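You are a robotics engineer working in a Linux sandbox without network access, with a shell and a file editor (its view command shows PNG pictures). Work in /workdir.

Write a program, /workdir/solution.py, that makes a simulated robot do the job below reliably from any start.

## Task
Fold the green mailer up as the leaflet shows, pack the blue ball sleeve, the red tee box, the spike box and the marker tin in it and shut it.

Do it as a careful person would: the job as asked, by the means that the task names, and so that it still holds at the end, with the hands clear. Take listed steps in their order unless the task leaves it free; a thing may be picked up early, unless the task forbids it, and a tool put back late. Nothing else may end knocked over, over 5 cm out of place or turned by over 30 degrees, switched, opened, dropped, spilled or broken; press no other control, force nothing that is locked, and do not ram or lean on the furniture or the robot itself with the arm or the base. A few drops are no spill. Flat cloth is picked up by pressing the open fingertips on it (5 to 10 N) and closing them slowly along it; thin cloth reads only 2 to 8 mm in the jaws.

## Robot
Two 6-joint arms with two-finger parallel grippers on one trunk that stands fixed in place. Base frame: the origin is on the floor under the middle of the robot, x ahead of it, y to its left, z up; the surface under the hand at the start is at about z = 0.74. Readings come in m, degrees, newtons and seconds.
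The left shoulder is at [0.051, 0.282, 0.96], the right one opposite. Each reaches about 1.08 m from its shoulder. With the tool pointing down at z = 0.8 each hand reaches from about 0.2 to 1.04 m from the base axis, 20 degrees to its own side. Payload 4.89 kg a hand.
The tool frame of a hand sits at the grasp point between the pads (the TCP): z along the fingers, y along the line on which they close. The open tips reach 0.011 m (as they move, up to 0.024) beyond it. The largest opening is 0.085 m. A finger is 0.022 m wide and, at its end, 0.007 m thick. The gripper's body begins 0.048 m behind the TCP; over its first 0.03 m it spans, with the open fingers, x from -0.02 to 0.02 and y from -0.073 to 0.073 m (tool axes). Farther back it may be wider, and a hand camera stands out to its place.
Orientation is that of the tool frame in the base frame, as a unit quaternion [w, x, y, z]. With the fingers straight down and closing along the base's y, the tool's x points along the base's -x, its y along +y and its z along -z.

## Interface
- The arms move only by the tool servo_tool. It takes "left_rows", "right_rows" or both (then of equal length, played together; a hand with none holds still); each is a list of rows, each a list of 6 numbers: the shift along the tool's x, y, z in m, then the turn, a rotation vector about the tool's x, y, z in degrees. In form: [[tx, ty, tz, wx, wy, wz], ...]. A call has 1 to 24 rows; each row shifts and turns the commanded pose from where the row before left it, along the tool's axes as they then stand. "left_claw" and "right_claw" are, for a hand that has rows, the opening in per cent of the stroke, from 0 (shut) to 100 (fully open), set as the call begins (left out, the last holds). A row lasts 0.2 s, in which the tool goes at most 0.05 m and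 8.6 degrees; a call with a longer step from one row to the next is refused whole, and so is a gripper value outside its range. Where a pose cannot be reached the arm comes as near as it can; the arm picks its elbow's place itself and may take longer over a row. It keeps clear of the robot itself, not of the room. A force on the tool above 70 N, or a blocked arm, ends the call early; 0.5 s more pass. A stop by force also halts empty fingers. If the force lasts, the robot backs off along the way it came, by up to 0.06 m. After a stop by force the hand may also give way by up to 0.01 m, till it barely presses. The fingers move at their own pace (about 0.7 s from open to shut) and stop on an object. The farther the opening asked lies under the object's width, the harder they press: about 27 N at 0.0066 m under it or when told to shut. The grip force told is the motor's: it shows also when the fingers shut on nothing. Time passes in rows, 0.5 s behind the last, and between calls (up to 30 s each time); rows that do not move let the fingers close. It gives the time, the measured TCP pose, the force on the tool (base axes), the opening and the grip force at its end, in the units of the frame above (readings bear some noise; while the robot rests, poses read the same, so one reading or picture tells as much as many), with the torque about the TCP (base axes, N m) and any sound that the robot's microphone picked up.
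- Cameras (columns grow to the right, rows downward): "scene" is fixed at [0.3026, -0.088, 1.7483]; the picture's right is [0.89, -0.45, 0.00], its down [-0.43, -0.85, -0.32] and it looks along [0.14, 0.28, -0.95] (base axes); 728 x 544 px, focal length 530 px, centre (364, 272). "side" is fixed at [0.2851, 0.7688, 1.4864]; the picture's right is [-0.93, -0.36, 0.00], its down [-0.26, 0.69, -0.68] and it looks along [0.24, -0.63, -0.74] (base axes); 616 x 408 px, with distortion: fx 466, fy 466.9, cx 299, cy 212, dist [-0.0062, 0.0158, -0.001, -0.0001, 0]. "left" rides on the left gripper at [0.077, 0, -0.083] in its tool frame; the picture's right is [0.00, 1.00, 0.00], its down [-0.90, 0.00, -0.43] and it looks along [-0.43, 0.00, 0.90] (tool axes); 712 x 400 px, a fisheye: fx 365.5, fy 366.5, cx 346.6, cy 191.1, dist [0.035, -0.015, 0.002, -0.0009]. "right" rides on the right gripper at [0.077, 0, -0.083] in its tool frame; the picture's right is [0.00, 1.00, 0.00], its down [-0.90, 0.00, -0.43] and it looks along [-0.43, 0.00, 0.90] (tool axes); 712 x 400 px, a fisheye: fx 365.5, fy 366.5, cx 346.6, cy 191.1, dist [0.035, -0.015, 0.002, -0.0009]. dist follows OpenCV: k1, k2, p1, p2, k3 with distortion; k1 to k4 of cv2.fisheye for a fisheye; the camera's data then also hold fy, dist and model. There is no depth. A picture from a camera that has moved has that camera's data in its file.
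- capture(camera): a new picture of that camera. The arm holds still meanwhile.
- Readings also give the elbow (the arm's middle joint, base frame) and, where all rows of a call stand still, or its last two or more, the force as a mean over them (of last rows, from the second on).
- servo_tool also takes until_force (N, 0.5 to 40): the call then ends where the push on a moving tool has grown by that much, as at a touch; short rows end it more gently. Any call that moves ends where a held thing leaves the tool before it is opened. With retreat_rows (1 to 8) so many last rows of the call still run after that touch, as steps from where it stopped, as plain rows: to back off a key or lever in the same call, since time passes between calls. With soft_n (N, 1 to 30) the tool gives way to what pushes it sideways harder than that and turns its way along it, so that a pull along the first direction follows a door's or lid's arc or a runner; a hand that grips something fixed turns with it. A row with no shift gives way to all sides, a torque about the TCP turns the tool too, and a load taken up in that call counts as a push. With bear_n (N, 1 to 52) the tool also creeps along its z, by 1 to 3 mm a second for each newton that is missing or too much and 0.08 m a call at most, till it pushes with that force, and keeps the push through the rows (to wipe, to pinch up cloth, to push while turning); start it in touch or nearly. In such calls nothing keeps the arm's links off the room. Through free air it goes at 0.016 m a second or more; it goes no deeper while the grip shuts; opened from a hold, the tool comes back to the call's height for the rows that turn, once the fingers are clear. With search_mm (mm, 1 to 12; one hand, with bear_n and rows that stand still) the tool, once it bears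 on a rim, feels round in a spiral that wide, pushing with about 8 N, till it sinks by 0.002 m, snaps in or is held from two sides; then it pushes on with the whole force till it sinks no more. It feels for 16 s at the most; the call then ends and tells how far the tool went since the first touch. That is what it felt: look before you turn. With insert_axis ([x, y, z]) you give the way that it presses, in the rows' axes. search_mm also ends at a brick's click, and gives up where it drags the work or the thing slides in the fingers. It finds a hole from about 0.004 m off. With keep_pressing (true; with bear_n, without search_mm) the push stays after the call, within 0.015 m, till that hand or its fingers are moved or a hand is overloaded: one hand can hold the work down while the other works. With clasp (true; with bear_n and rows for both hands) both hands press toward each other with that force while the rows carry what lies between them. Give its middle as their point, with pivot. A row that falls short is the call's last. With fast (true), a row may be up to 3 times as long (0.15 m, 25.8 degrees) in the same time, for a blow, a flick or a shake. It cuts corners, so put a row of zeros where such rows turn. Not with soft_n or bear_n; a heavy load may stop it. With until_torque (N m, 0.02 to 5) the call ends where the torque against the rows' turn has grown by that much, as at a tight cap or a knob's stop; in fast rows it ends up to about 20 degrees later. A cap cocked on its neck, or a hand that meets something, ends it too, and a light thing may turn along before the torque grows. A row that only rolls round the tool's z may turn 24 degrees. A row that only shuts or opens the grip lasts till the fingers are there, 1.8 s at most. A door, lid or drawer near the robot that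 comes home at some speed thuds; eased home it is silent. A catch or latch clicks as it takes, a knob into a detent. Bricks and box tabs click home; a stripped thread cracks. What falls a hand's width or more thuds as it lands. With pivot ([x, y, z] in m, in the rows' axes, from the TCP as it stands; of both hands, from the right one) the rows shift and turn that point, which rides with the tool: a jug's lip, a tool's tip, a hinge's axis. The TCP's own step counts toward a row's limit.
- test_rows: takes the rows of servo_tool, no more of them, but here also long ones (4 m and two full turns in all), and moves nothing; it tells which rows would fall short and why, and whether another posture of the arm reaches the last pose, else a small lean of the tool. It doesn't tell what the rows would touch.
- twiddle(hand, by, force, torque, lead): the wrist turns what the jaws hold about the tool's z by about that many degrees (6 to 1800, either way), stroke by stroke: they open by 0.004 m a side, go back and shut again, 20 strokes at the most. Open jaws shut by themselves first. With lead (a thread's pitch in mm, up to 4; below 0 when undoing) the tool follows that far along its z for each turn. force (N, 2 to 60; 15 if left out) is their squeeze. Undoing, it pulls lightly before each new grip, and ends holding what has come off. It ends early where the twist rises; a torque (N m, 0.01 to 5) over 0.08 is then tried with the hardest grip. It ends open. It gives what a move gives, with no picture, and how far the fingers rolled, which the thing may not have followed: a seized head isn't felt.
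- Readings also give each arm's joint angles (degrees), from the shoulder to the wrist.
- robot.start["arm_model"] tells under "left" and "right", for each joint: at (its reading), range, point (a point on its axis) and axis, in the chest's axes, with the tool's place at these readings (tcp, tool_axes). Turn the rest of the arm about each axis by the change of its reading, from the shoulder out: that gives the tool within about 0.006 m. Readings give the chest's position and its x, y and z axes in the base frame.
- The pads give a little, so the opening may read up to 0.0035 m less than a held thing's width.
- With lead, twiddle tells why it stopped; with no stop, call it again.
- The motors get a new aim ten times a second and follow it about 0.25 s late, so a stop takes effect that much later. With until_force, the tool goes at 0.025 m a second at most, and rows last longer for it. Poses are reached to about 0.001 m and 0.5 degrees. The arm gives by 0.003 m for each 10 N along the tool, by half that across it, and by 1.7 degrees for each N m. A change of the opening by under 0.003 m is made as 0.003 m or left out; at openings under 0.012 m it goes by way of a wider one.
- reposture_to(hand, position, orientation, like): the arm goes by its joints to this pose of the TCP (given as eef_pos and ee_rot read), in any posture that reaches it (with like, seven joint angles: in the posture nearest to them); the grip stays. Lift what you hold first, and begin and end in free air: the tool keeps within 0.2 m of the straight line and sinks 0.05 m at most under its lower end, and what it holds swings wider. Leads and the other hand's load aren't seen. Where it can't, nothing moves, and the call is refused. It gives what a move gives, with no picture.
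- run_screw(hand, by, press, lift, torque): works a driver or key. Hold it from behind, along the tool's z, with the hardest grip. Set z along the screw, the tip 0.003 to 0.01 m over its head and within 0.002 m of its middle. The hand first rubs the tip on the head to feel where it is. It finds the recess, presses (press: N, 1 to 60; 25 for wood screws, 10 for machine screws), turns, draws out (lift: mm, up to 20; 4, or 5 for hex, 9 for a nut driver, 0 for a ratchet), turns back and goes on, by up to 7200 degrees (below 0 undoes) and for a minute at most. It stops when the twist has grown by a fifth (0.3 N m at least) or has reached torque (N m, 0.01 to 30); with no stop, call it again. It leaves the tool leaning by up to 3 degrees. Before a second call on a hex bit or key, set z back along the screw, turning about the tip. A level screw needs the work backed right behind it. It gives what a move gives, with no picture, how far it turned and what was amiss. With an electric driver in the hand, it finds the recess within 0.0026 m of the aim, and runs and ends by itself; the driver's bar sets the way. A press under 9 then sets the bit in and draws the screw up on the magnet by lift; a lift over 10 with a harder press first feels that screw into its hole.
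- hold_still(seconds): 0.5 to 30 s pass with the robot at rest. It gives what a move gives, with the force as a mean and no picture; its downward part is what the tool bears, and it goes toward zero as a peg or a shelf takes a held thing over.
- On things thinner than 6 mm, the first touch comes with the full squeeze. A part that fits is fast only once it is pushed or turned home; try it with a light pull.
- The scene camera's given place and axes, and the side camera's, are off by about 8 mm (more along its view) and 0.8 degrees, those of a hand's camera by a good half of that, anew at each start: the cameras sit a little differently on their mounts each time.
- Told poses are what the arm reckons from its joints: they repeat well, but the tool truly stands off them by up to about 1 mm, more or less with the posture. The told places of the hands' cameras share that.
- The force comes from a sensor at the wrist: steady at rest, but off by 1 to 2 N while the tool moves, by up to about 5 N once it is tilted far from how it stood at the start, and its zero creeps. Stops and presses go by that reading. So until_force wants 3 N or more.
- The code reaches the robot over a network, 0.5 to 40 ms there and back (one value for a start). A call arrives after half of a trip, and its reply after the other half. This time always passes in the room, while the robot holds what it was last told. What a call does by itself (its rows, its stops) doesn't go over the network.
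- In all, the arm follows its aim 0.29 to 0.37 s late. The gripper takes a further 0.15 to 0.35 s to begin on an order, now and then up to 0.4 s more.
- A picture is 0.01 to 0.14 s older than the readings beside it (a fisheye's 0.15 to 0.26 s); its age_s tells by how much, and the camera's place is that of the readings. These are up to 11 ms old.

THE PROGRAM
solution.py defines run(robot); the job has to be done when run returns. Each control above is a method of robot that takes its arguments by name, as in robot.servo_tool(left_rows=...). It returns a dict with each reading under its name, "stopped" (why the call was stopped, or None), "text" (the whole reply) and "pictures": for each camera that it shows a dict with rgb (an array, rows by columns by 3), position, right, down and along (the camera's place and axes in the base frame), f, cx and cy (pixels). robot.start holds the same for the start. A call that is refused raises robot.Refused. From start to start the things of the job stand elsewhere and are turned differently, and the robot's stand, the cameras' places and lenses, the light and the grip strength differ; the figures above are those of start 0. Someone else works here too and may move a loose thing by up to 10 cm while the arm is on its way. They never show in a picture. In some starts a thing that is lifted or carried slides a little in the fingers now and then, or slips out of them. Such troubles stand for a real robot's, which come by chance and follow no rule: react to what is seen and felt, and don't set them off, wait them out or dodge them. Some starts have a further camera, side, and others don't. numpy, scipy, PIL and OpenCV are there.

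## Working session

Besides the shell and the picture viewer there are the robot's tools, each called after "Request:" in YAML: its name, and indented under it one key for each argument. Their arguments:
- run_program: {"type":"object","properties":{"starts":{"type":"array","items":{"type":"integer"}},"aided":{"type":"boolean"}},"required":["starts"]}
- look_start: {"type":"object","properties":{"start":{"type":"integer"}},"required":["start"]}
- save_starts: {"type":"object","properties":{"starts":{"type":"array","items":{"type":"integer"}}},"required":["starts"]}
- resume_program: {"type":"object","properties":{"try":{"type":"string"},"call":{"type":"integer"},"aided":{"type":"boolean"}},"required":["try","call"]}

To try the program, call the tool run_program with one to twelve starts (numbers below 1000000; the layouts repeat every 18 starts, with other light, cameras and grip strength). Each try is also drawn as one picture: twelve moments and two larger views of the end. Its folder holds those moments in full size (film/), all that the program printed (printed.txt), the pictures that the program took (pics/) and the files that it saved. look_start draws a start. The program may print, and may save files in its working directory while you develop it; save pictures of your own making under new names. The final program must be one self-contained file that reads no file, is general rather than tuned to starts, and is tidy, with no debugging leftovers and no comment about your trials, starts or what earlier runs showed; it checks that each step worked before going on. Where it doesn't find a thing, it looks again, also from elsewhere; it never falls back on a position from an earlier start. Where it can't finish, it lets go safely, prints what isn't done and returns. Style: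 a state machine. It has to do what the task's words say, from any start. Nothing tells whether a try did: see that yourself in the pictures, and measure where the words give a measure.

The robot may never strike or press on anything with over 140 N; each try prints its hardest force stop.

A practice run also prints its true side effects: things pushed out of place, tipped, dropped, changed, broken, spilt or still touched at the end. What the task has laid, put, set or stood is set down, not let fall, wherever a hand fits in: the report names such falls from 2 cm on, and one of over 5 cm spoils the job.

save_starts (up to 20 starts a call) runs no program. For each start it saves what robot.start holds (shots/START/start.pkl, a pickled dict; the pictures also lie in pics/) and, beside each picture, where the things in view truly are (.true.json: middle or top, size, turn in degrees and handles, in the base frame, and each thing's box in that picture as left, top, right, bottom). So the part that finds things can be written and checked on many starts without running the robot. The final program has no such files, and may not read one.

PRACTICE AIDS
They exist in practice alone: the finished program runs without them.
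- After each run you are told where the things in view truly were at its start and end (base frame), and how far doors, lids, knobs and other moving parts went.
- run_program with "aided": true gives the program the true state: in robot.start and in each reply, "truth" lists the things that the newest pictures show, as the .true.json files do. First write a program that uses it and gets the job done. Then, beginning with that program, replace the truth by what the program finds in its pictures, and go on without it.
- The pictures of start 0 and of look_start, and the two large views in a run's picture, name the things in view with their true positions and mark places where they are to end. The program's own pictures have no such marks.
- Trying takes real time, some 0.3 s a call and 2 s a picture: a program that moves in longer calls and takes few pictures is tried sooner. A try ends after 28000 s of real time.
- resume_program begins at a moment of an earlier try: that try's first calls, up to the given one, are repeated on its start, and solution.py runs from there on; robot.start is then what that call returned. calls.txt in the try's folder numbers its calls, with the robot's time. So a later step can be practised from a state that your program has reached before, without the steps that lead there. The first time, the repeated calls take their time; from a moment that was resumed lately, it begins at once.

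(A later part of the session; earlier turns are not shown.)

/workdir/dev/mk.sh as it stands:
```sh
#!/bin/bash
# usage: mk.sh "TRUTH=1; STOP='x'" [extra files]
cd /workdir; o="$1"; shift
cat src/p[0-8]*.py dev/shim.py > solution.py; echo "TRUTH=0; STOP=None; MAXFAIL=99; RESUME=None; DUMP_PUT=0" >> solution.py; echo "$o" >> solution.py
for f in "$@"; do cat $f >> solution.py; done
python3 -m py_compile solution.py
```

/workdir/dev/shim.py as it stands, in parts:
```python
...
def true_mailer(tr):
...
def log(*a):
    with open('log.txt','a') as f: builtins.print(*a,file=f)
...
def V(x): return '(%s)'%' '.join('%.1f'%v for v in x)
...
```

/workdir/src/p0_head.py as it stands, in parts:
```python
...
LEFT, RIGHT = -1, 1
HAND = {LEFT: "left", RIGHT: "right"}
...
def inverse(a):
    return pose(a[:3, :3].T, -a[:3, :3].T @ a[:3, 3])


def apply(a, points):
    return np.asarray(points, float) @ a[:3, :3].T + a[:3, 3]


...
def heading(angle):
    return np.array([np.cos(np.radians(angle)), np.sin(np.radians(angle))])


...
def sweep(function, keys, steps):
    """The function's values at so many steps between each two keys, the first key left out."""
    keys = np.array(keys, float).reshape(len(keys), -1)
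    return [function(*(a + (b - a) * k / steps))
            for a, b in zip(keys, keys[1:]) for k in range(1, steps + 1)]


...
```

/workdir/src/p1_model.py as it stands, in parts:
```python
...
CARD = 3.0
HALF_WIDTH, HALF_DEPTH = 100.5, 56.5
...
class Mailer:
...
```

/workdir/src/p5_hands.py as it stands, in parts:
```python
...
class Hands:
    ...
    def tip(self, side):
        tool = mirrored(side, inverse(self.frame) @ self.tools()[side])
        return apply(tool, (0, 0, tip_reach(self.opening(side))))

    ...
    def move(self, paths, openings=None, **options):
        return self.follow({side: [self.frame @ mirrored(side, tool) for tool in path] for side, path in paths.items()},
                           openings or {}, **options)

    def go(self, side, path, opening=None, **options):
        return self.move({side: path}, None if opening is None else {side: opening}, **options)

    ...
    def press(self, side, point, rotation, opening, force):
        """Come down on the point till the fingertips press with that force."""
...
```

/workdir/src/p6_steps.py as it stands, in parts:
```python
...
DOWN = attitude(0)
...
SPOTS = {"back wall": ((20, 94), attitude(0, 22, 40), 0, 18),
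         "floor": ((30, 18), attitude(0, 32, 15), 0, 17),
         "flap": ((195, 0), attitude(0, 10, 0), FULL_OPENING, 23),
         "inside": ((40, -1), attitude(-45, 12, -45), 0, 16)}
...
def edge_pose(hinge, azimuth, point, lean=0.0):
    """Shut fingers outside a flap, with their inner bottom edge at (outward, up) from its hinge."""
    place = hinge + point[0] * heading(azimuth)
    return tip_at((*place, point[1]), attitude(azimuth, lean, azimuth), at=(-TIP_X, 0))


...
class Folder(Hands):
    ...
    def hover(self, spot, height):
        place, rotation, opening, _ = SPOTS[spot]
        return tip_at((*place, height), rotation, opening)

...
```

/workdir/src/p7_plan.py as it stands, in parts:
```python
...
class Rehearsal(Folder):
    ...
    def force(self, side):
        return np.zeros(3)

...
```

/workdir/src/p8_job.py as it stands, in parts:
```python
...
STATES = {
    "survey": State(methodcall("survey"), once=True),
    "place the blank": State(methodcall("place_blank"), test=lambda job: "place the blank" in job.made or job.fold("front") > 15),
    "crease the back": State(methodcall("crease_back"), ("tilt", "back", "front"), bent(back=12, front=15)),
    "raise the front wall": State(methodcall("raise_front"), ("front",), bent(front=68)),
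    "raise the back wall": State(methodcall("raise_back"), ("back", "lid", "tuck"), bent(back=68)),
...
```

```bash
cd /workdir; grep -h -E "edge|l12|l20|l30|l52| press" runs/048_start*/log.txt | cut -c1-150 | head -40; grep -A8 "^def plane_pose" dev/prim.py; grep -A28 "^def nick4" dev/prim.py; grep -A6 "nick" dev/e22_ok.py | head -20
```

```text
#7 press t14 R [20.7 93.8  5.9] F[-0.  -0.4  5. ] w0.0 g20 | 0 0 2 y0 t0
#8 press t15 R [20.6 93.9  5.5] F[ 1.4 -2.2 12. ] w0.0 g20 | 0 0 2 y0 t0
#9 press t16 R [20.6 93.9  5.4] F[ 2.  -2.9 15.8] w0.0 g19 | 0 0 2 y0 t0
#11 edge t19 L [ -15.7 -133.6   -0.5] F[-0.8 -5.   0.2] w0.0 g26 | -0 1 2 y0 t0 (r15)
#12 edge+ t20 L [ -15.2 -133.1   -0.7] F[-0.1 -5.2 -0.2] w0.0 g26 | -0 1 2 y0 t0 (r14)
#13 edge+ t20 L [ -15.6 -132.9   -0.4] F[-0.4 -4.7 -0.3] w0.0 g26 | -0 1 2 y-1 t0 (r14)
#14 edge+ t21 L [ -15.6 -132.2   -1. ] F[-1.2 -7.   0. ] w0.0 g26 | -0 2 2 y-1 t0 (r14)
#15 l12 t23 L [ -15.5 -127.2   35.8] F[ -1.4 -10.4   0.6] w0.0 g26 B=10 F=5 | -1 4 11 y-1 t10 (r14)
#16 l20 t24 L [ -15.6 -119.8   58.9] F[ -3.3 -13.6   2. ] w0.0 g26 B=15 F=11 | 0 6 17 y-1 t15 (r15)
#17 l30 t25 L [ -15.8 -106.2   86.6] F[ -4.  -15.7   6. ] w0.0 g26 B=23 F=15 | -0 9 24 y-1 t24 (r15)
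#18 l52 t28 L [-14.9 -59.7 134.6] F[ 0.1 -6.2  4. ] w0.0 g26 B=39 F=32 | -1 18 37 y-1 t39 (r15)
#35 press t56 R [30.5 17.8  8. ] F[-0.1  0.3  4.7] w0.0 g20 | -0 -6 1 y0 t0
#36 press t57 R [30.5 17.8  7.8] F[ 1.1 -1.  11.9] w0.0 g26 | -0 -6 1 y0 t0
#37 press t58 R [30.4 17.9  7.8] F[ 1.5 -1.7 14.1] w0.0 g25 | -0 -6 1 y0 t0
#7 press t17 R [20.  93.5  5.9] F[ 2.  -1.   7.2] w0.0 g26 | 0 0 2 y0 t0
#8 press t18 R [20.  93.5  5.7] F[ 3.4 -2.2 12.8] w0.0 g25 | 0 0 2 y0 t0
#9 press t19 R [20.  93.6  5.6] F[ 4.5 -3.2 17.5] w0.0 g21 | 0 0 2 y0 t0
#11 edge t21 L [ -14.6 -134.     0.4] F[-1.8 -4.8 -0.5] w0.0 g21 | -0 1 2 y0 t0 (r18)
#12 edge+ t22 L [ -14.5 -133.4    0.7] F[-1.3 -9.1  2.2] w0.0 g22 | -0 1 2 y0 t0 (r16)
#13 l12 t24 L [ -15.1 -129.1   36. ] F[-1.6 -8.2 -0.1] w0.0 g21 B=10 F=4 | -1 3 11 y0 t10 (r16)
#14 l20 t25 L [ -15.1 -122.3   59.6] F[-2.1 -9.6  0.8] w0.0 g21 B=16 F=8 | -1 4 17 y0 t16 (r16)
#15 l30 t26 L [ -15.2 -109.5   87.8] F[ -1.3 -12.2   4.3] w0.0 g20 B=25 F=10 | -1 8 26 y0 t25 (r16)
#16 l52 t29 L [-15.2 -64.8 140.4] F[ -2.9 -11.3  10.3] w0.0 g21 B=46 F=12 oR=2 | -1 21 43 y0 t46 (r16)
#33 press t57 R [29.8 17.6  8.2] F[ 1.2 -0.9  7.2] w0.0 g21 | 0 -8 1 y0 t0
#34 press t58 R [29.8 17.6  8. ] F[ 1.9 -1.7 12.7] w0.0 g21 | 0 -8 1 y0 t0
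#35 press t59 R [29.8 17.6  7.9] F[ 2.9 -2.1 17.5] w0.0 g22 | -0 -7 1 y0 t0
#7 press t13 R [20.5 94.2  6.3] F[ 1.  -1.2  5.8] w0.0 g23 | -0 0 2 y0 t0
#8 press t14 R [20.5 94.3  6. ] F[ 2.6 -3.  12.9] w0.0 g23 | -0 0 2 y0 t0
#9 press t16 R [20.6 94.3  5.9] F[ 4.  -3.8 17.4] w0.0 g18 | -0 0 2 y0 t0
#11 edge t18 L [ -15.  -133.5    0.5] F[0.1 0.2 0.4] w0.0 g23 | -0 2 2 y0 t0 stopped in row 2 (left hand): the force on the tool passed its limit at 7
def plane_pose(hinge,az,q,lean,cam_out):
    """leading bottom edge of the shut tip at q=(out,up) in the fold plane; az = outward azimuth; lean>0 outward"""
    R=ori(az if cam_out else az+180,lean,az)
    o=d2(az)
    p=[hinge[0]+o[0]*q[0],hinge[1]+o[1]*q[0],q[1]]
    return tip(p,R,at=(-11 if cam_out else 11,0))
def press(b,h,p,R,w,depth=7,other=None):
    b.move(**{h:tip([p[0],p[1],p[2]+low(R,w)+4],R,w=w)},tag=None)
    b.move(**{h:tip([p[0],p[1],p[2]+low(R,w)-depth],R,w=w)},step=3,hold=2,tag='press')
def nick4(b,h,hinge,az,L,cam_out,upto=60,lean=-3,N=20):
    P=lambda q:plane_pose(hinge,az,np.array(q,float),lean,cam_out)
    o=np.append(d2(az),0)
    for k in range(3):
        b.move(**{h:[P([L+9,25]),P([L+9,4]),P([L+7,-0.4])]},step=49,tag=None)
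        r=L-3
        b.move(**{h:P([r,-0.4])},step=5,hold=0,tag='edge')
        for j in range(4):
            n=b.force(h)@o
            if n>N-4: break
            r-=min(4,(N-n)/3.5)
            b.move(**{h:P([r,-0.4])},hold=0,tag='edge+')
        n=b.force(h)@o; e=r+n/3.5-L
        f=lambda a:P(np.array([e,1.5])+(L-n/3.5-min(a/20,1))*d2(a)+1.9*d2(a-90))
        b.move(**{h:keys(f,[(0,),(upto,)],10)},tag='lift')
        if np.linalg.norm(b.force(h))>6: break
        b.move(**{h:P([L+9,60])},tag='again')
    q=np.array([0,1.5])+(L+8)*d2(upto-6)
    b.move(**{h:[P(q),P([L+10,q[1]])]},tag='free')
def ear2(b,h,s,f,upto=160,dwell=8):
    E=lambda e,gap=0:ear_pose(s,f,e,gap=gap)
    A=E(-32,12); pre=A.copy(); pre[:3,3]+=[s*45,0,0]; hi=pre.copy(); hi[2,3]+=90
    b.move(**{h:[hi,pre,A]},step=49,tag=None)
    b.move(**{h:keys(E,[(-32,),(upto,)],16)},hold=0,tag='ear'); b.wait(dwell)
    P=keys(E,[(upto,0),(88,6)],5); Q=P[-1].copy(); Q[:3,3]+=[s*30,0,0]; Z=Q.copy(); Z[2,3]+=90
    b.move(**{h:P+[Q,Z]},step=49,tag='off')
    nick4(b,'right',H,-90,65,True,N=N); need(b,'F',15)
    def FP(a,s,lean): return plane_pose(H,-90,chain_pt([65],[a],s)[0],lean,True)
    def FE(a,drop): return plane_pose(H,-90,chain_pt([65],[a],65)[0]-[0,drop],0,True)
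    b.move(right=[plane_pose(H,-90,[68,12],0,True)]+keys(FE,[(25,16),(90,14)],5)+keys(FP,[(90,51,0),(thF,53,0)],7),hold=0,tag='F'); b.wait(9)
    b.move(right=keys(FP,[(thF,53,0),(80,56,5)],6),tag='back')
    b.move(right=b.shift('right',[0,-10,80]),left=b.shift('left',[-30,30,110]),step=49); b.sync()
    R2=ori(-45,35,-45)
--
    nick4(b,'left',(-20,233),90,60,False,N=N); need(b,'tuck',15)
    RR=ori(0,10,0); V=ori(180); u=-10; w=70
    b.move(right=[b.shift('right',[0,0,110]),tip([195,0,120],RR,w=85)],rw=85,left=[b.shift('left',[0,0,30]),tip([u,296-w/2,80],V,w=w)],lw=w,step=49,tag='go')
    press(b,'right',[195,0,3],RR,85,9)
    f=lambda a,dz:tip([u,233+60*np.cos(np.radians(a))+1.5-w/2,1.5+60*np.sin(np.radians(a))-dz],V,w=w)
    b.move(left=[tip([u,296-w/2,10],V,w=w)]+keys(f,[(20,12),(25,17),(85,25)],4),hold=0,tag='raise')
    b.move(left=tuck_pose(u,0,0,90),lw=0,hold=4,tag='pinch')
--
    nick3(b,h,(s*175,0),0 if s>0 else 180,65.5,True,N=9,more=2)
    if s>0: b.move(left=b.shift('left',[0,0,1.5]),tag='ease')
    pass1(b,h,s)
    f=lambda o,t,i,lean,gap:CP(1,o,t,i,11,lean,gap)
```

```bash
cd /workdir; cat > dev/x1.py <<'EOF'
def HOOK(job):
    def exp(s):
        s.line=lambda *a:None
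        hinge,length=(25,HALF_DEPTH),178
        s.move({RIGHT:[s.hover("back wall",100)],LEFT:[edge_pose(hinge,-90,(length+10,70))]},dict.fromkeys(HAND,0))
        s.press(RIGHT,(20,94,CARD),SPOTS['back wall'][1],0,25); s.holds[RIGHT]='back wall'
        VAR=[(-.4,-3.5,7,0,8),(-2,-3.5,7,0,8),(-.4,-3.5,7,3,8),(-.4,-8,7,0,8),(-.4,0,7,0,8),(-.4,-3.5,7,0,1.5),(-.4,-3.5,7,0,24),(-2,-6,7,3,8),(-2,-6,11,0,8),(-2,-3.5,4,3,8),(-2,-12,7,2,8),(-2,3,7,2,8)]
        for z,lean,N,early,rate in VAR:
            t=true_mailer(s.robot.truth); s.mailer=Mailer(t.x,t.y,t.yaw); s.frame=s.mailer.frame
            at=lambda o,u:edge_pose(hinge,-90,(o,u),lean)
            s.go(LEFT,[at(length+10,25),at(length+10,4)],0); idle=s.force(LEFT); push=lambda:-(s.force(LEFT)-idle)[1]
            reach=length-.5; s.go(LEFT,[at(length+7,z),at(reach,z)],step=4)
            for _ in range(5):
                if push()>N-.5: break
                reach-=min(2.5,(N+1.5-push())/3.5); s.go(LEFT,[at(reach,z)])
            f0=s.force(LEFT)-idle; p0=s.tip(LEFT); give=push()/3.5
            def lifted(a):
                r=length-give-3*a/40-early*min(a/2.6,1)
                return at(*((reach+give-length,CARD/2)+r*heading(a)+1.9*heading(a-90)))
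            s.go(LEFT,sweep(lifted,[0,7.7],int(round(24/rate))))
            log('z%.1f lean%.1f N%d early%d rate%.1f'%(z,lean,N,early,rate),'f0',V(f0),V(p0),'f1',V(s.force(LEFT)-idle),'back',s.robot.truth['green mailer back wall']['now'],'front',s.robot.truth['green mailer front wall']['now'],'hold',V(s.force(RIGHT)))
            s.go(LEFT,[lifted(3),at(length+10,10)])
            d=apply(inverse(s.frame),np.array(s.robot.truth['green mailer']['centre'])*1000); log('      moved',V(d),s.robot.truth['green mailer back wall']['now'])
            if s.robot.truth['green mailer back wall']['now']>.5: s.press(LEFT,(25,-100,CARD),DOWN,0,4)
        raise Quit
    STATES['crease the back'].action=exp
EOF
dev/mk.sh "TRUTH=1; MAXFAIL=1" dev/x1.py
```

```text
(no output)
```

Request:
run_program:
  starts: [3,5]
  aided: true

```text
start 3: the program crashed; ended at 13 s after 15 calls; force stops 0; side effects: none; picture: runs/050_start3/film.png
truly, at the start (base frame, m): green mailer middle [0.351, 0.211, 0.741], turned -108.0 degrees; blue ball sleeve middle [0.539, -0.109, 0.772], turned -82.0 degrees; green mailer inside top [0.355, 0.209, 0.743], turned -108.0 degrees; red tee box middle [0.462, -0.12, 0.76], turned -82.0 degrees; spike box middle [0.38, -0.085, 0.762], turned -82.0 degrees; marker tin middle [0.392, -0.176, 0.759], turned -82.0 degrees; green mailer left lid wing middle [0.556, 0.263, 0.741], turned to 0.0 degrees (shut 90.0, open 0.0); prize goods board middle [0.462, -0.12, 0.744], turned -82.0 degrees; green mailer left back ear middle [0.474, 0.299, 0.741], turned to 0.0 degrees (shut 90.0, open 0.0); mailer leaflet middle [0.879, 0.145, 0.873], turned -91.0 degrees; green mailer tuck flap middle [0.601, 0.128, 0.741], turned to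 -0.0 degrees (shut 90.0, open 0.0); green mailer right lid wing middle [0.484, 0.046, 0.741], turned to 0.0 degrees (shut 90.0, open 0.0); green mailer left inner wall middle [0.416, 0.408, 0.741], turned to 0.0 degrees (shut 90.0, open 0.0); green mailer lid middle [0.52, 0.154, 0.741], turned to -0.0 degrees (shut 90.0, open 0.0); green mailer left wall top middle [0.405, 0.373, 0.741], turned to 0.0 degrees (shut 90.0, open 0.0); green mailer left outer wall middle [0.393, 0.338, 0.741], turned to -0.0 degrees (shut 90.0, open 0.0)
truly, at the end (base frame, m): green mailer middle [0.351, 0.211, 0.741], turned -108.0 degrees; blue ball sleeve middle [0.539, -0.109, 0.772], turned -82.0 degrees; green mailer inside top [0.355, 0.209, 0.743], turned -108.0 degrees; red tee box middle [0.462, -0.12, 0.76], turned -82.0 degrees; spike box middle [0.38, -0.085, 0.762], turned -82.0 degrees; marker tin middle [0.392, -0.176, 0.759], turned -82.0 degrees; green mailer left inner wall middle [0.416, 0.408, 0.741], turned to 0.0 degrees (shut 90.0, open 0.0); green mailer left wall top middle [0.405, 0.373, 0.741], turned to 0.0 degrees (shut 90.0, open 0.0); green mailer right back ear middle [0.396, 0.066, 0.741], turned to 0.0 degrees (shut 90.0, open 0.0); green mailer left outer wall middle [0.393, 0.338, 0.741], turned to -0.0 degrees (shut 90.0, open 0.0); green mailer right lid wing middle [0.484, 0.046, 0.741], turned to 0.0 degrees (shut 90.0, open 0.0); green mailer back wall middle [0.436, 0.182, 0.741], turned to -0.0 degrees (shut 90.0, open 0.0); green mailer left back ear middle [0.474, 0.299, 0.741], turned to 0.0 degrees (shut 90.0, open 0.0); green mailer lid middle [0.52, 0.154, 0.741], turned to -0.0 degrees (shut 90.0, open 0.0); green mailer right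 outer wall middle [0.308, 0.083, 0.741], turned to -0.0 degrees (shut 90.0, open 0.0); green mailer left front ear middle [0.305, 0.355, 0.741], turned to -0.0 degrees (shut 90.0, open 0.0)
truly, parts that move: green mailer left lid wing turns from 90 (shut) to 0 (open) degrees: 0 at the start, 0 to 0 on the way, 0 at the end; green mailer left back ear turns from 90 (shut) to 0 (open) degrees: 0 at the start, 0 to 0 on the way, 0 at the end; green mailer tuck flap turns from 90 (shut) to 0 (open) degrees: -0 at the start, -0 to -0 on the way, -0 at the end; green mailer right lid wing turns from 90 (shut) to 0 (open) degrees: 0 at the start, 0 to 0 on the way, 0 at the end; green mailer left inner wall turns from 90 (shut) to 0 (open) degrees: 0 at the start, 0 to 0 on the way, 0 at the end; green mailer lid turns from 90 (shut) to 0 (open) degrees: -0 at the start, -0 to -0 on the way, -0 at the end; green mailer left wall top turns from 90 (shut) to 0 (open) degrees: 0 at the start, 0 to 0 on the way, 0 at the end; green mailer left outer wall turns from 90 (shut) to 0 (open) degrees: -0 at the start, -0 to -0 on the way, -0 at the end
Traceback (most recent call last):
  File "solution.py", line 1691, in run
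    work(job)
    ~~~~^^^^^
  File "solution.py", line 1565, in work
    STATES[name].action(job)
    ~~~~~~~~~~~~~~~~~~~^^^^^
  File "solution.py", line 1683, in f
    action(h)
    ~~~~~~^^^
  File "solution.py", line 1504, in <lambda>
    return lambda hands, *more: getattr(hands, name)(*first, *more)
                                ~~~~~~~~~~~~~~~~~~~~^^^^^^^^^^^^^^^
  File "solution.py", line 1430, in place_blank
    self.make_room(FIRST_FOLDS, (LEFT, RIGHT), [methodcall("cage", corner) for corner in (-1, 1)])
    ~~~~~~~~~~~~~~^^^^^^^^^^^^^^^^^^^^^^^^^^^^^^^^^^^^^^^^^^^^^^^^^^^^^^^^^^^^^^^^^^^^^^^^^^^^^^^^
  File "solution.py", line 1418, in make_room
    work = Rehearsal(actions, self.mailer.folds, far_hand)
  File "solution.py", line 1261, in __init__
    action(self)
    ~~~~~~^^^^^^
  File "solution.py", line 1705, in exp
    t=true_mailer(s.robot.truth); s.mailer=Mailer(t.x,t.y,t.yaw); s.frame=s.mailer.frame
                  ^^^^^^^
AttributeError: 'Rehearsal' object has no attribute 'robot'

start 5: the program crashed; ended at 13 s after 15 calls; force stops 0; side effects: none; picture: runs/050_start5/film.png
truly, at the start (base frame, m): green mailer middle [0.448, 0.218, 0.741], turned -102.0 degrees; blue ball sleeve middle [0.356, -0.271, 0.772], turned 88.0 degrees; green mailer inside top [0.452, 0.217, 0.743], turned -102.0 degrees; red tee box middle [0.434, -0.274, 0.76], turned 88.0 degrees; spike box middle [0.509, -0.322, 0.762], turned 88.0 degrees; marker tin middle [0.512, -0.231, 0.759], turned 88.0 degrees; green mailer tuck flap middle [0.706, 0.165, 0.741], turned to -0.0 degrees (shut 90.0, open 0.0); green mailer lid middle [0.623, 0.182, 0.741], turned to -0.0 degrees (shut 90.0, open 0.0); green mailer right lid wing middle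 [0.6, 0.07, 0.741], turned to 0.0 degrees (shut 90.0, open 0.0); green mailer back wall middle [0.537, 0.2, 0.741], turned to -0.0 degrees (shut 90.0, open 0.0); green mailer left lid wing middle [0.646, 0.294, 0.741], turned to 0.0 degrees (shut 90.0, open 0.0); green mailer right back ear middle [0.511, 0.08, 0.741], turned to 0.0 degrees (shut 90.0, open 0.0); green mailer left back ear middle [0.56, 0.32, 0.741], turned to 0.0 degrees (shut 90.0, open 0.0); green mailer right outer wall middle [0.421, 0.086, 0.741], turned to -0.0 degrees (shut 90.0, open 0.0); mailer leaflet middle [0.946, -0.007, 0.873], turned -102.0 degrees; green mailer right wall top middle [0.414, 0.05, 0.741], turned to 0.0 degrees (shut 90.0, open 0.0)
truly, at the end (base frame, m): green mailer middle [0.448, 0.218, 0.741], turned -102.0 degrees; blue ball sleeve middle [0.356, -0.271, 0.772], turned 88.0 degrees; green mailer inside top [0.452, 0.217, 0.743], turned -102.0 degrees; red tee box middle [0.434, -0.274, 0.76], turned 88.0 degrees; spike box middle [0.509, -0.322, 0.762], turned 88.0 degrees; marker tin middle [0.512, -0.231, 0.759], turned 88.0 degrees; green mailer right outer wall middle [0.421, 0.086, 0.741], turned to -0.0 degrees (shut 90.0, open 0.0); green mailer left outer wall middle [0.475, 0.35, 0.741], turned to -0.0 degrees (shut 90.0, open 0.0); green mailer left wall top middle [0.483, 0.386, 0.741], turned to 0.0 degrees (shut 90.0, open 0.0); green mailer right wall top middle [0.414, 0.05, 0.741], turned to 0.0 degrees (shut 90.0, open 0.0); green mailer left front ear middle [0.386, 0.356, 0.741], turned to -0.0 degrees (shut 90.0, open 0.0); green mailer left inner wall middle [0.49, 0.421, 0.741], turned to 0.0 degrees (shut 90.0, open 0.0); green mailer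 right back ear middle [0.511, 0.08, 0.741], turned to 0.0 degrees (shut 90.0, open 0.0); green mailer right inner wall middle [0.407, 0.015, 0.741], turned to 0.0 degrees (shut 90.0, open 0.0); green mailer right front ear middle [0.337, 0.116, 0.741], turned to -0.0 degrees (shut 90.0, open 0.0); green mailer left back ear middle [0.56, 0.32, 0.741], turned to 0.0 degrees (shut 90.0, open 0.0)
truly, parts that move: green mailer tuck flap turns from 90 (shut) to 0 (open) degrees: -0 at the start, -0 to -0 on the way, -0 at the end; green mailer lid turns from 90 (shut) to 0 (open) degrees: -0 at the start, -0 to -0 on the way, -0 at the end; green mailer right lid wing turns from 90 (shut) to 0 (open) degrees: 0 at the start, 0 to 0 on the way, 0 at the end; green mailer back wall turns from 90 (shut) to 0 (open) degrees: -0 at the start, -0 to -0 on the way, -0 at the end; green mailer left lid wing turns from 90 (shut) to 0 (open) degrees: 0 at the start, 0 to 0 on the way, 0 at the end; green mailer right back ear turns from 90 (shut) to 0 (open) degrees: 0 at the start, 0 to 0 on the way, 0 at the end; green mailer left back ear turns from 90 (shut) to 0 (open) degrees: 0 at the start, 0 to 0 on the way, 0 at the end; green mailer right outer wall turns from 90 (shut) to 0 (open) degrees: -0 at the start, -0 to -0 on the way, -0 at the end
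Traceback (most recent call last):
  File "solution.py", line 1691, in run
    work(job)
    ~~~~^^^^^
  File "solution.py", line 1565, in work
    STATES[name].action(job)
    ~~~~~~~~~~~~~~~~~~~^^^^^
  File "solution.py", line 1683, in f
    action(h)
    ~~~~~~^^^
  File "solution.py", line 1504, in <lambda>
    return lambda hands, *more: getattr(hands, name)(*first, *more)
                                ~~~~~~~~~~~~~~~~~~~~^^^^^^^^^^^^^^^
  File "solution.py", line 1430, in place_blank
    self.make_room(FIRST_FOLDS, (LEFT, RIGHT), [methodcall("cage", corner) for corner in (-1, 1)])
    ~~~~~~~~~~~~~~^^^^^^^^^^^^^^^^^^^^^^^^^^^^^^^^^^^^^^^^^^^^^^^^^^^^^^^^^^^^^^^^^^^^^^^^^^^^^^^^
  File "solution.py", line 1418, in make_room
    work = Rehearsal(actions, self.mailer.folds, far_hand)
  File "solution.py", line 1261, in __init__
    action(self)
    ~~~~~~^^^^^^
  File "solution.py", line 1705, in exp
    t=true_mailer(s.robot.truth); s.mailer=Mailer(t.x,t.y,t.yaw); s.frame=s.mailer.frame
                  ^^^^^^^
AttributeError: 'Rehearsal' object has no attribute 'robot'
```

```bash
cd /workdir; for d in runs/050_*; do echo $d; grep -v "^#" $d/log.txt | cut -c1-170 | grep -v mounts | paste - - | tail -14 | cut -c1-220; done
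```

```text
runs/050_start3
===== place the blank #15 t13	Traceback (most recent call last):
  File "solution.py", line 1691, in run	    work(job)
    ~~~~^^^^^	  File "solution.py", line 1565, in work
    STATES[name].action(job)	    ~~~~~~~~~~~~~~~~~~~^^^^^
  File "solution.py", line 1683, in f	    action(h)
    ~~~~~~^^^	  File "solution.py", line 1504, in <lambda>
    return lambda hands, *more: getattr(hands, name)(*first, *more)	                                ~~~~~~~~~~~~~~~~~~~~^^^^^^^^^^^^^^^
  File "solution.py", line 1430, in place_blank	    self.make_room(FIRST_FOLDS, (LEFT, RIGHT), [methodcall("cage", corner) for corner in (-1, 1)])
    ~~~~~~~~~~~~~~^^^^^^^^^^^^^^^^^^^^^^^^^^^^^^^^^^^^^^^^^^^^^^^^^^^^^^^^^^^^^^^^^^^^^^^^^^^^^^^^	  File "solution.py", line 1418, in make_room
    work = Rehearsal(actions, self.mailer.folds, far_hand)	  File "solution.py", line 1261, in __init__
    action(self)	    ~~~~~~^^^^^^
  File "solution.py", line 1705, in exp	    t=true_mailer(s.robot.truth); s.mailer=Mailer(t.x,t.y,t.yaw); s.frame=s.mailer.frame
                  ^^^^^^^	AttributeError: 'Rehearsal' object has no attribute 'robot'
	
runs/050_start5
===== place the blank #15 t13	Traceback (most recent call last):
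  File "solution.py", line 1691, in run	    work(job)
    ~~~~^^^^^	  File "solution.py", line 1565, in work
    STATES[name].action(job)	    ~~~~~~~~~~~~~~~~~~~^^^^^
  File "solution.py", line 1683, in f	    action(h)
    ~~~~~~^^^	  File "solution.py", line 1504, in <lambda>
    return lambda hands, *more: getattr(hands, name)(*first, *more)	                                ~~~~~~~~~~~~~~~~~~~~^^^^^^^^^^^^^^^
  File "solution.py", line 1430, in place_blank	    self.make_room(FIRST_FOLDS, (LEFT, RIGHT), [methodcall("cage", corner) for corner in (-1, 1)])
    ~~~~~~~~~~~~~~^^^^^^^^^^^^^^^^^^^^^^^^^^^^^^^^^^^^^^^^^^^^^^^^^^^^^^^^^^^^^^^^^^^^^^^^^^^^^^^^	  File "solution.py", line 1418, in make_room
    work = Rehearsal(actions, self.mailer.folds, far_hand)	  File "solution.py", line 1261, in __init__
    action(self)	    ~~~~~~^^^^^^
  File "solution.py", line 1705, in exp	    t=true_mailer(s.robot.truth); s.mailer=Mailer(t.x,t.y,t.yaw); s.frame=s.mailer.frame
                  ^^^^^^^	AttributeError: 'Rehearsal' object has no attribute 'robot'
	
```

```bash
cd /workdir; sed -i "s/    STATES\['crease the back'\].action=exp/    job.crease_back=lambda:exp(job)/" dev/x1.py; dev/mk.sh "TRUTH=1; MAXFAIL=1; RESUME=('049_start3',27)" dev/x1.py
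```

```text
(no output)
```

Request:
resume_program:
  try: "049_start3"
  call: 27
  aided: true

```text
start 3: the program ran to its end; ended at 65 s after 30 calls; force stops 1, the hardest at 70 N; side effects: none; picture: runs/051_start3/film.png
truly, at the start (base frame, m): green mailer middle [0.351, 0.211, 0.741], turned -108.0 degrees; blue ball sleeve middle [0.539, -0.109, 0.772], turned -82.0 degrees; green mailer inside top [0.355, 0.209, 0.743], turned -108.0 degrees; red tee box middle [0.462, -0.12, 0.76], turned -82.0 degrees; spike box middle [0.38, -0.085, 0.762], turned -82.0 degrees; marker tin middle [0.392, -0.176, 0.759], turned -82.0 degrees; green mailer left lid wing middle [0.556, 0.263, 0.741], turned to 0.0 degrees (shut 90.0, open 0.0); prize goods board middle [0.462, -0.12, 0.744], turned -82.0 degrees; green mailer left back ear middle [0.474, 0.299, 0.741], turned to 0.0 degrees (shut 90.0, open 0.0); mailer leaflet middle [0.879, 0.145, 0.873], turned -91.0 degrees; green mailer tuck flap middle [0.601, 0.128, 0.741], turned to -0.0 degrees (shut 90.0, open 0.0); green mailer right lid wing middle [0.484, 0.046, 0.741], turned to 0.0 degrees (shut 90.0, open 0.0); green mailer left inner wall middle [0.416, 0.408, 0.741], turned to 0.0 degrees (shut 90.0, open 0.0); green mailer lid middle [0.52, 0.154, 0.741], turned to -0.0 degrees (shut 90.0, open 0.0); green mailer left wall top middle [0.405, 0.373, 0.741], turned to 0.0 degrees (shut 90.0, open 0.0); green mailer left outer wall middle [0.393, 0.338, 0.741], turned to -0.0 degrees (shut 90.0, open 0.0)
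truly, at the end (base frame, m): green mailer middle [0.452, 0.22, 0.742], turned -117.0 degrees; blue ball sleeve middle [0.539, -0.109, 0.772], turned -82.0 degrees; green mailer inside top [0.455, 0.218, 0.743], turned -117.0 degrees; red tee box middle [0.462, -0.12, 0.76], turned -82.0 degrees; spike box middle [0.38, -0.085, 0.762], turned -82.0 degrees; marker tin middle [0.392, -0.176, 0.759], turned -82.0 degrees; green mailer right inner wall middle [0.358, 0.034, 0.742], turned to 0.0 degrees (shut 90.0, open 0.0); green mailer left inner wall middle [0.545, 0.405, 0.742], turned to -0.0 degrees (shut 90.0, open 0.0); green mailer right wall top middle [0.375, 0.067, 0.742], turned to 0.0 degrees (shut 90.0, open 0.0); green mailer left wall top middle [0.528, 0.373, 0.742], turned to 0.0 degrees (shut 90.0, open 0.0); green mailer right outer wall middle [0.391, 0.099, 0.742], turned to 0.2 degrees (shut 90.0, open 0.0); green mailer left outer wall middle [0.512, 0.34, 0.742], turned to 0.0 degrees (shut 90.0, open 0.0); green mailer left front ear middle [0.427, 0.369, 0.742], turned to 0.0 degrees (shut 90.0, open 0.0); green mailer right front ear middle [0.317, 0.15, 0.742], turned to 0.1 degrees (shut 90.0, open 0.0); green mailer right back ear middle [0.476, 0.07, 0.742], turned to 0.1 degrees (shut 90.0, open 0.0); green mailer left back ear middle [0.586, 0.29, 0.742], turned to 0.1 degrees (shut 90.0, open 0.0)
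truly, parts that move: green mailer left lid wing turns from 90 (shut) to 0 (open) degrees: 0 at the start, 0 to 0.1 on the way, 0.1 at the end; green mailer left back ear turns from 90 (shut) to 0 (open) degrees: 0 at the start, 0 to 0.1 on the way, 0.1 at the end; green mailer tuck flap turns from 90 (shut) to 0 (open) degrees: -0 at the start, -0 to -0 on the way, -0 at the end; green mailer right lid wing turns from 90 (shut) to 0 (open) degrees: 0 at the start, 0 to 0.2 on the way, 0.2 at the end; green mailer left inner wall turns from 90 (shut) to 0 (open) degrees: 0 at the start, 0 to 0 on the way, -0 at the end; green mailer lid turns from 90 (shut) to 0 (open) degrees: -0 at the start, -0 to -0 on the way, 0 at the end; green mailer left wall top turns from 90 (shut) to 0 (open) degrees: 0 at the start, 0 to 0 on the way, 0 at the end; green mailer left outer wall turns from 90 (shut) to 0 (open) degrees: -0 at the start, -0 to -0 on the way, 0 at the end
crease the back: stopped in row 4 (left hand): the force on the tool passed its limit at 70 N (the readings are from after the stop); the commanded pose is now the measured one
```

```bash
cd /workdir; for d in runs/051_*; do echo $d; grep -v "^#" $d/log.txt | grep -v "mounts\|====" | cut -c1-170 | paste - - | tail -14 | cut -c1-220; done
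```

```text
runs/051_start3
z-0.4 lean-3.5 N7 early0 rate8.0 f0 (1.1 -8.4 1.0) (24.7 -133.9 1.2) f1 (-0.3 0.1 -1.3) back 0.1 front 1.2 hold (5.4 -2.2 25.5)	      moved (-0.3 0.3 2.0) 0.1
!! crease the back: stopped in row 4 (left hand): the force on the tool passed its limit at 70 N (the readings are from after the stop); the commanded pose is now the mea	   LOOK v6 err (0.4 -0.7 0.0) seen 0.98
END t65	
```

```bash
cd /workdir; wc -l src/*.py dev/shim.py dev/x1.py; cat dev/mk.sh; cat src/p0_head.py src/p1_model.py src/p2_arms.py
```

```text
   87 src/p0_head.py
  111 src/p1_model.py
   63 src/p2_arms.py
  222 src/p3_vision.py
  168 src/p4_prizes.py
  133 src/p5_hands.py
  466 src/p6_steps.py
   80 src/p7_plan.py
  246 src/p8_job.py
  118 dev/shim.py
   26 dev/x1.py
 1720 total
#!/bin/bash
# usage: mk.sh "TRUTH=1; STOP='x'" [extra files]
cd /workdir; o="$1"; shift
cat src/p[0-8]*.py dev/shim.py > solution.py; echo "TRUTH=0; STOP=None; MAXFAIL=99; RESUME=None; DUMP_PUT=0" >> solution.py; echo "$o" >> solution.py
for f in "$@"; do cat $f >> solution.py; done
python3 -m py_compile solution.py
"""Fold the green mailer, pack the four prizes in it and shut it.

Lengths are in mm and angles in degrees. The mailer's frame lies on the table under the middle
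of its floor: u to the right, v toward the lid, z up. A hand's poses are written for the right
hand in that frame and mirrored for the left, so u always grows toward the hand's own side.
"""
import re
from dataclasses import dataclass, field, replace

import cv2
import numpy as np
from scipy.ndimage import distance_transform_edt, map_coordinates
from scipy.optimize import minimize
from scipy.spatial.transform import Rotation

LEFT, RIGHT = -1, 1
HAND = {LEFT: "left", RIGHT: "right"}
TABLE_Z = 740.0


class Failed(Exception):
    """A step did not work."""


# ------------------------------------------------------------------ rigid motions

def turn(axis, angle):
    axis = np.asarray(axis, float)
    return cv2.Rodrigues(axis / np.linalg.norm(axis) * np.radians(angle))[0]


def pose(rotation=np.eye(3), position=(0, 0, 0)):
    matrix = np.eye(4)
    matrix[:3, :3], matrix[:3, 3] = rotation, position
    return matrix


def inverse(a):
    return pose(a[:3, :3].T, -a[:3, :3].T @ a[:3, 3])


def apply(a, points):
    return np.asarray(points, float) @ a[:3, :3].T + a[:3, 3]


def shifted(a, du=0.0, dv=0.0, dz=0.0):
    return pose(position=(du, dv, dz)) @ a


def hinged(axis, angle, point):
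    rotation = turn(axis, angle)
    return pose(rotation, point - rotation @ point)


def on_table(x, y, yaw):
    return pose(turn((0, 0, 1), yaw), (x, y, TABLE_Z))


def turn_between(a, b):
    return Rotation.from_matrix(a[:3, :3].T @ b[:3, :3]).as_rotvec()


def blend(a, b, share):
    rotation = a[:3, :3] @ cv2.Rodrigues(turn_between(a, b) * share)[0]
    return pose(rotation, a[:3, 3] + share * (b[:3, 3] - a[:3, 3]))


def heading(angle):
    return np.array([np.cos(np.radians(angle)), np.sin(np.radians(angle))])


def wrapped(angle, period=360.0):
    return (angle + period / 2) % period - period / 2


def sweep(function, keys, steps):
    """The function's values at so many steps between each two keys, the first key left out."""
    keys = np.array(keys, float).reshape(len(keys), -1)
    return [function(*(a + (b - a) * k / steps))
            for a, b in zip(keys, keys[1:]) for k in range(1, steps + 1)]


def lookup(table, key):
    table = np.array(table, float)
    return [np.interp(key, table[:, 0], column) for column in table.T[1:]]


# ------------------------------------------------------------------ the mailer

CARD = 3.0
HALF_WIDTH, HALF_DEPTH = 100.5, 56.5
FRONT, BACK, LID, TUCK = 65.0, 66.5, 110.0, 60.0
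OUTER, RIM, INNER = 67.5, 7.0, 65.5


def rectangle(u0, u1, v0, v1):
    return [(u0, v0), (u1, v0), (u1, v1), (u0, v1)]


def make_panels():
    """name: (parent, a point of its crease, the way outward from it, outline on the flat blank)."""
    ear = [(97.5, 59.5), (149, 59.5), (149, 104), (124, 118.5), (97.5, 120.5)]
    wing = [(90, 125), (104, 129), (118, 138), (132, 152), (146, 173), (146, 205), (90, 226)]
    tuck = [(84.5, 233), (84.5, 275), (79, 287), (67, 292)]
    panels = {
        "floor": (None, None, None, rectangle(-100.5, 100.5, -56.5, 56.5)),
        "front": ("floor", (0, -56.5), (0, -1), rectangle(-97.5, 97.5, -122, -56.5)),
        "back": ("floor", (0, 56.5), (0, 1), rectangle(-97.5, 97.5, 56.5, 123)),
        "lid": ("back", (0, 123), (0, 1), rectangle(-90, 90, 123, 233)),
        "tuck": ("lid", (0, 233), (0, 1), tuck + [(-u, v) for u, v in tuck[::-1]]),
    }
    for side, hand in HAND.items():
        for name, parent, crease, outline in (
                ("back ear", "back", 97.5, ear),
                ("front ear", "front", 97.5, [(u, -v) for u, v in ear[::-1]]),
                ("wing", "lid", 90, wing),
                ("outer", "floor", 100.5, rectangle(100.5, 168, -57.5, 57.5)),
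                ("rim", f"{hand} outer", 168, rectangle(168, 175, -56, 56)),
                ("inner", f"{hand} rim", 175, [(175, -54), (238.5, -50.5), (238.5, 50.5), (175, 54)])):
            panels[f"{hand} {name}"] = (parent, (side * crease, 0), (side, 0),
                                        [(side * u, v) for u, v in outline][::side])
    return panels


PANELS = make_panels()


def panel_frames(folds):
    """Where each panel's middle plane lies in the mailer's frame.

    The fold "tilt" raises the floor about the back crease and leaves the back wall where it is.
    """
    frames = {}
    for name, (parent, crease, outward, _) in PANELS.items():
        if parent is None:
            frames[name] = pose(position=(0, 0, CARD / 2)) @ hinged(
                (-1, 0, 0), folds.get("tilt", 0), np.array([0, HALF_DEPTH, 0]))
        else:
            angle = folds.get(name, 0) + (folds.get("tilt", 0) if name == "back" else 0)
            frames[name] = frames[parent] @ hinged((outward[1], -outward[0], 0), angle, np.array([*crease, 0]))
    return frames


def outline_samples(outline, spacing=5.0):
    """Points along an outline, with the directions along it and out of it."""
    points, tangents = [], []
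    for a, b in zip(outline, outline[1:] + outline[:1]):
        a, b = np.array([*a, 0.0]), np.array([*b, 0.0])
        length = np.linalg.norm(b - a)
        count = max(1, round(length / spacing))
        points += [a + (b - a) * (k + 0.5) / count for k in range(count)]
        tangents += [(b - a) / length] * count
    return np.array(points), np.array(tangents), np.cross(tangents, (0, 0, 1))


EDGES = {name: outline_samples(panel[3]) for name, panel in PANELS.items()}


@dataclass
class Mailer:
    x: float
    y: float
    yaw: float
    folds: dict = field(default_factory=dict)

    @property
    def frame(self):
        return on_table(self.x, self.y, self.yaw)

    def frames(self):
        frame = self.frame
        return {name: frame @ panel for name, panel in panel_frames(self.folds).items()}

    def changed(self, names, steps):
        """A copy with these of x, y, yaw and the folds changed by the steps."""
        other = Mailer(self.x, self.y, self.yaw, dict(self.folds))
        for name, step in zip(names, steps):
            if name in ("x", "y", "yaw"):
                setattr(other, name, getattr(other, name) + step)
            else:
                other.folds[name] = other.folds.get(name, 0) + step
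        return other


def along_chain(lengths, angles, distance=None, off=0.0):
    """(outward, up) from the first crease to a point of a chain of panels, and its slope there.

    The point lies `off` outside the middle plane and `distance` along the chain (default: its end).
    """
    point, slope = np.array([0, CARD / 2]), 0.0
    distance = sum(lengths) if distance is None else distance
    for index, (length, angle) in enumerate(zip(lengths, angles)):
        slope += angle
        if distance <= length or index == len(lengths) - 1:
            return point + distance * heading(slope) + off * heading(slope - 90), slope
        point, distance = point + length * heading(slope), distance - length


# ------------------------------------------------------------------ the arms' shape

UPPER_ARM, FOREARM, WRIST_OFFSET, WRIST_DROP, WRIST_TO_TCP = 425.0, 392.2, 134.0, 100.0, 242.1
TIP_X, TIP_Y = 11.0, 7.0


def arm_shape(side, tools):
    """For tool poses in the base frame: spheres (centres, radii) that cover the arm, and its spare reach."""
    x, z, tcp = tools[..., :3, 0], tools[..., :3, 2], tools[..., :3, 3]
    shoulder = np.array([60.0, -420.0 * side, 960.0])
    wrist = tcp - WRIST_TO_TCP * z
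    radius = np.linalg.norm((wrist - shoulder)[..., :2], axis=-1)
    pan = np.arctan2(wrist[..., 1] - shoulder[1], wrist[..., 0] - shoulder[0])
    pan = pan - side * np.arcsin(np.minimum(1, WRIST_OFFSET / radius))
    ahead = np.stack([np.cos(pan), np.sin(pan), 0 * pan], -1)
    across = np.cross((0, 0, 1), ahead)
    link = np.cross(z, across)
    link /= np.linalg.norm(link, axis=-1, keepdims=True)
    knuckle, inward = wrist - WRIST_DROP * link, side * across
    out, up = ((knuckle - shoulder) * ahead).sum(-1), knuckle[..., 2] - shoulder[2]
    span = np.hypot(out, up)
    bend = np.arccos(np.clip((span ** 2 - UPPER_ARM ** 2 - FOREARM ** 2) / (2 * UPPER_ARM * FOREARM), -1, 1))
    lift = np.arctan2(out, up) - np.arctan2(FOREARM * np.sin(bend), UPPER_ARM + FOREARM * np.cos(bend))
    elbow = shoulder + UPPER_ARM * (np.sin(lift)[..., None] * ahead + np.cos(lift)[..., None] * (0, 0, 1))
    links = [(tcp - 105 * z, wrist - 25 * z, 5, 43), (wrist, knuckle - 15 * link, 3, 44),
             (knuckle, knuckle - 150 * inward, 4, 48), (knuckle - 127 * inward, elbow, 8, 48),
             (elbow - 20 * inward, elbow + 160 * inward, 4, 65), (elbow + 138 * inward, shoulder + 138 * inward, 8, 60),
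             (tcp - 90 * z + 77 * x, tcp - 90 * z + 77 * x, 1, 30)]
    centres = [a + (b - a) * share for a, b, count, _ in links for share in np.linspace(0, 1, count)]
    radii = [size for _, _, count, size in links for _ in range(count)]
    roll = np.degrees(np.arctan2((tools[..., :3, 1] * link).sum(-1), -(x * link).sum(-1)))
    spare = np.minimum(np.minimum(radius - 255, 812 - span), 3 * (172 - abs(roll)))
    return np.stack(centres, -2), np.array(radii, float), spare


# Spheres (x, y, z, radius) in the tool's frame that cover a gripper at any opening.
GRIPPER = np.array([(0, y, z, 26) for y in (-50, -25, 0, 25, 50) for z in (-70, -40)]
                   + [(0, y, 0, 18) for y in (-36, -12, 12, 36)], float)
# Fewer spheres that also cover the shut fingertips, the camera and the wrist.
HAND_SPHERES = np.array([(0, 0, 14, 13), (0, 30, -30, 24), (0, -30, -30, 24), (0, 45, -60, 28), (0, -45, -60, 28),
                         (77, 0, -90, 30), (0, 0, -110, 45), (0, 0, -170, 45), (0, 0, -240, 55)], float)


def tip_reach(opening):
    """How far the fingertips stand beyond the TCP."""
    return np.sqrt(57.15 ** 2 - (opening / 2 - 5.4) ** 2) - 32.9


def attitude(camera=0.0, lean=0.0, toward=0.0):
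    """Fingers down with the camera on the side `camera`; then the wrist leans toward `toward`."""
    return turn((*heading(toward + 90), 0), lean) @ turn((0, 0, 1), camera) @ np.diag([1.0, -1, -1])


def tip_at(point, rotation, opening=0.0, at=(0, 0)):
    """The tool pose that puts the place `at` (tool x, y) of the fingertips' plane on the point."""
    return pose(rotation, np.array(point, float) - rotation @ (*at, tip_reach(opening)))


def tip_support(rotation, normal, opening=0.0):
    """How far the middle of the fingertips stands off a plane that their corner touches."""
    return abs(rotation[:, 0] @ normal) * TIP_X + abs(rotation[:, 1] @ normal) * (opening / 2 + TIP_Y)
```

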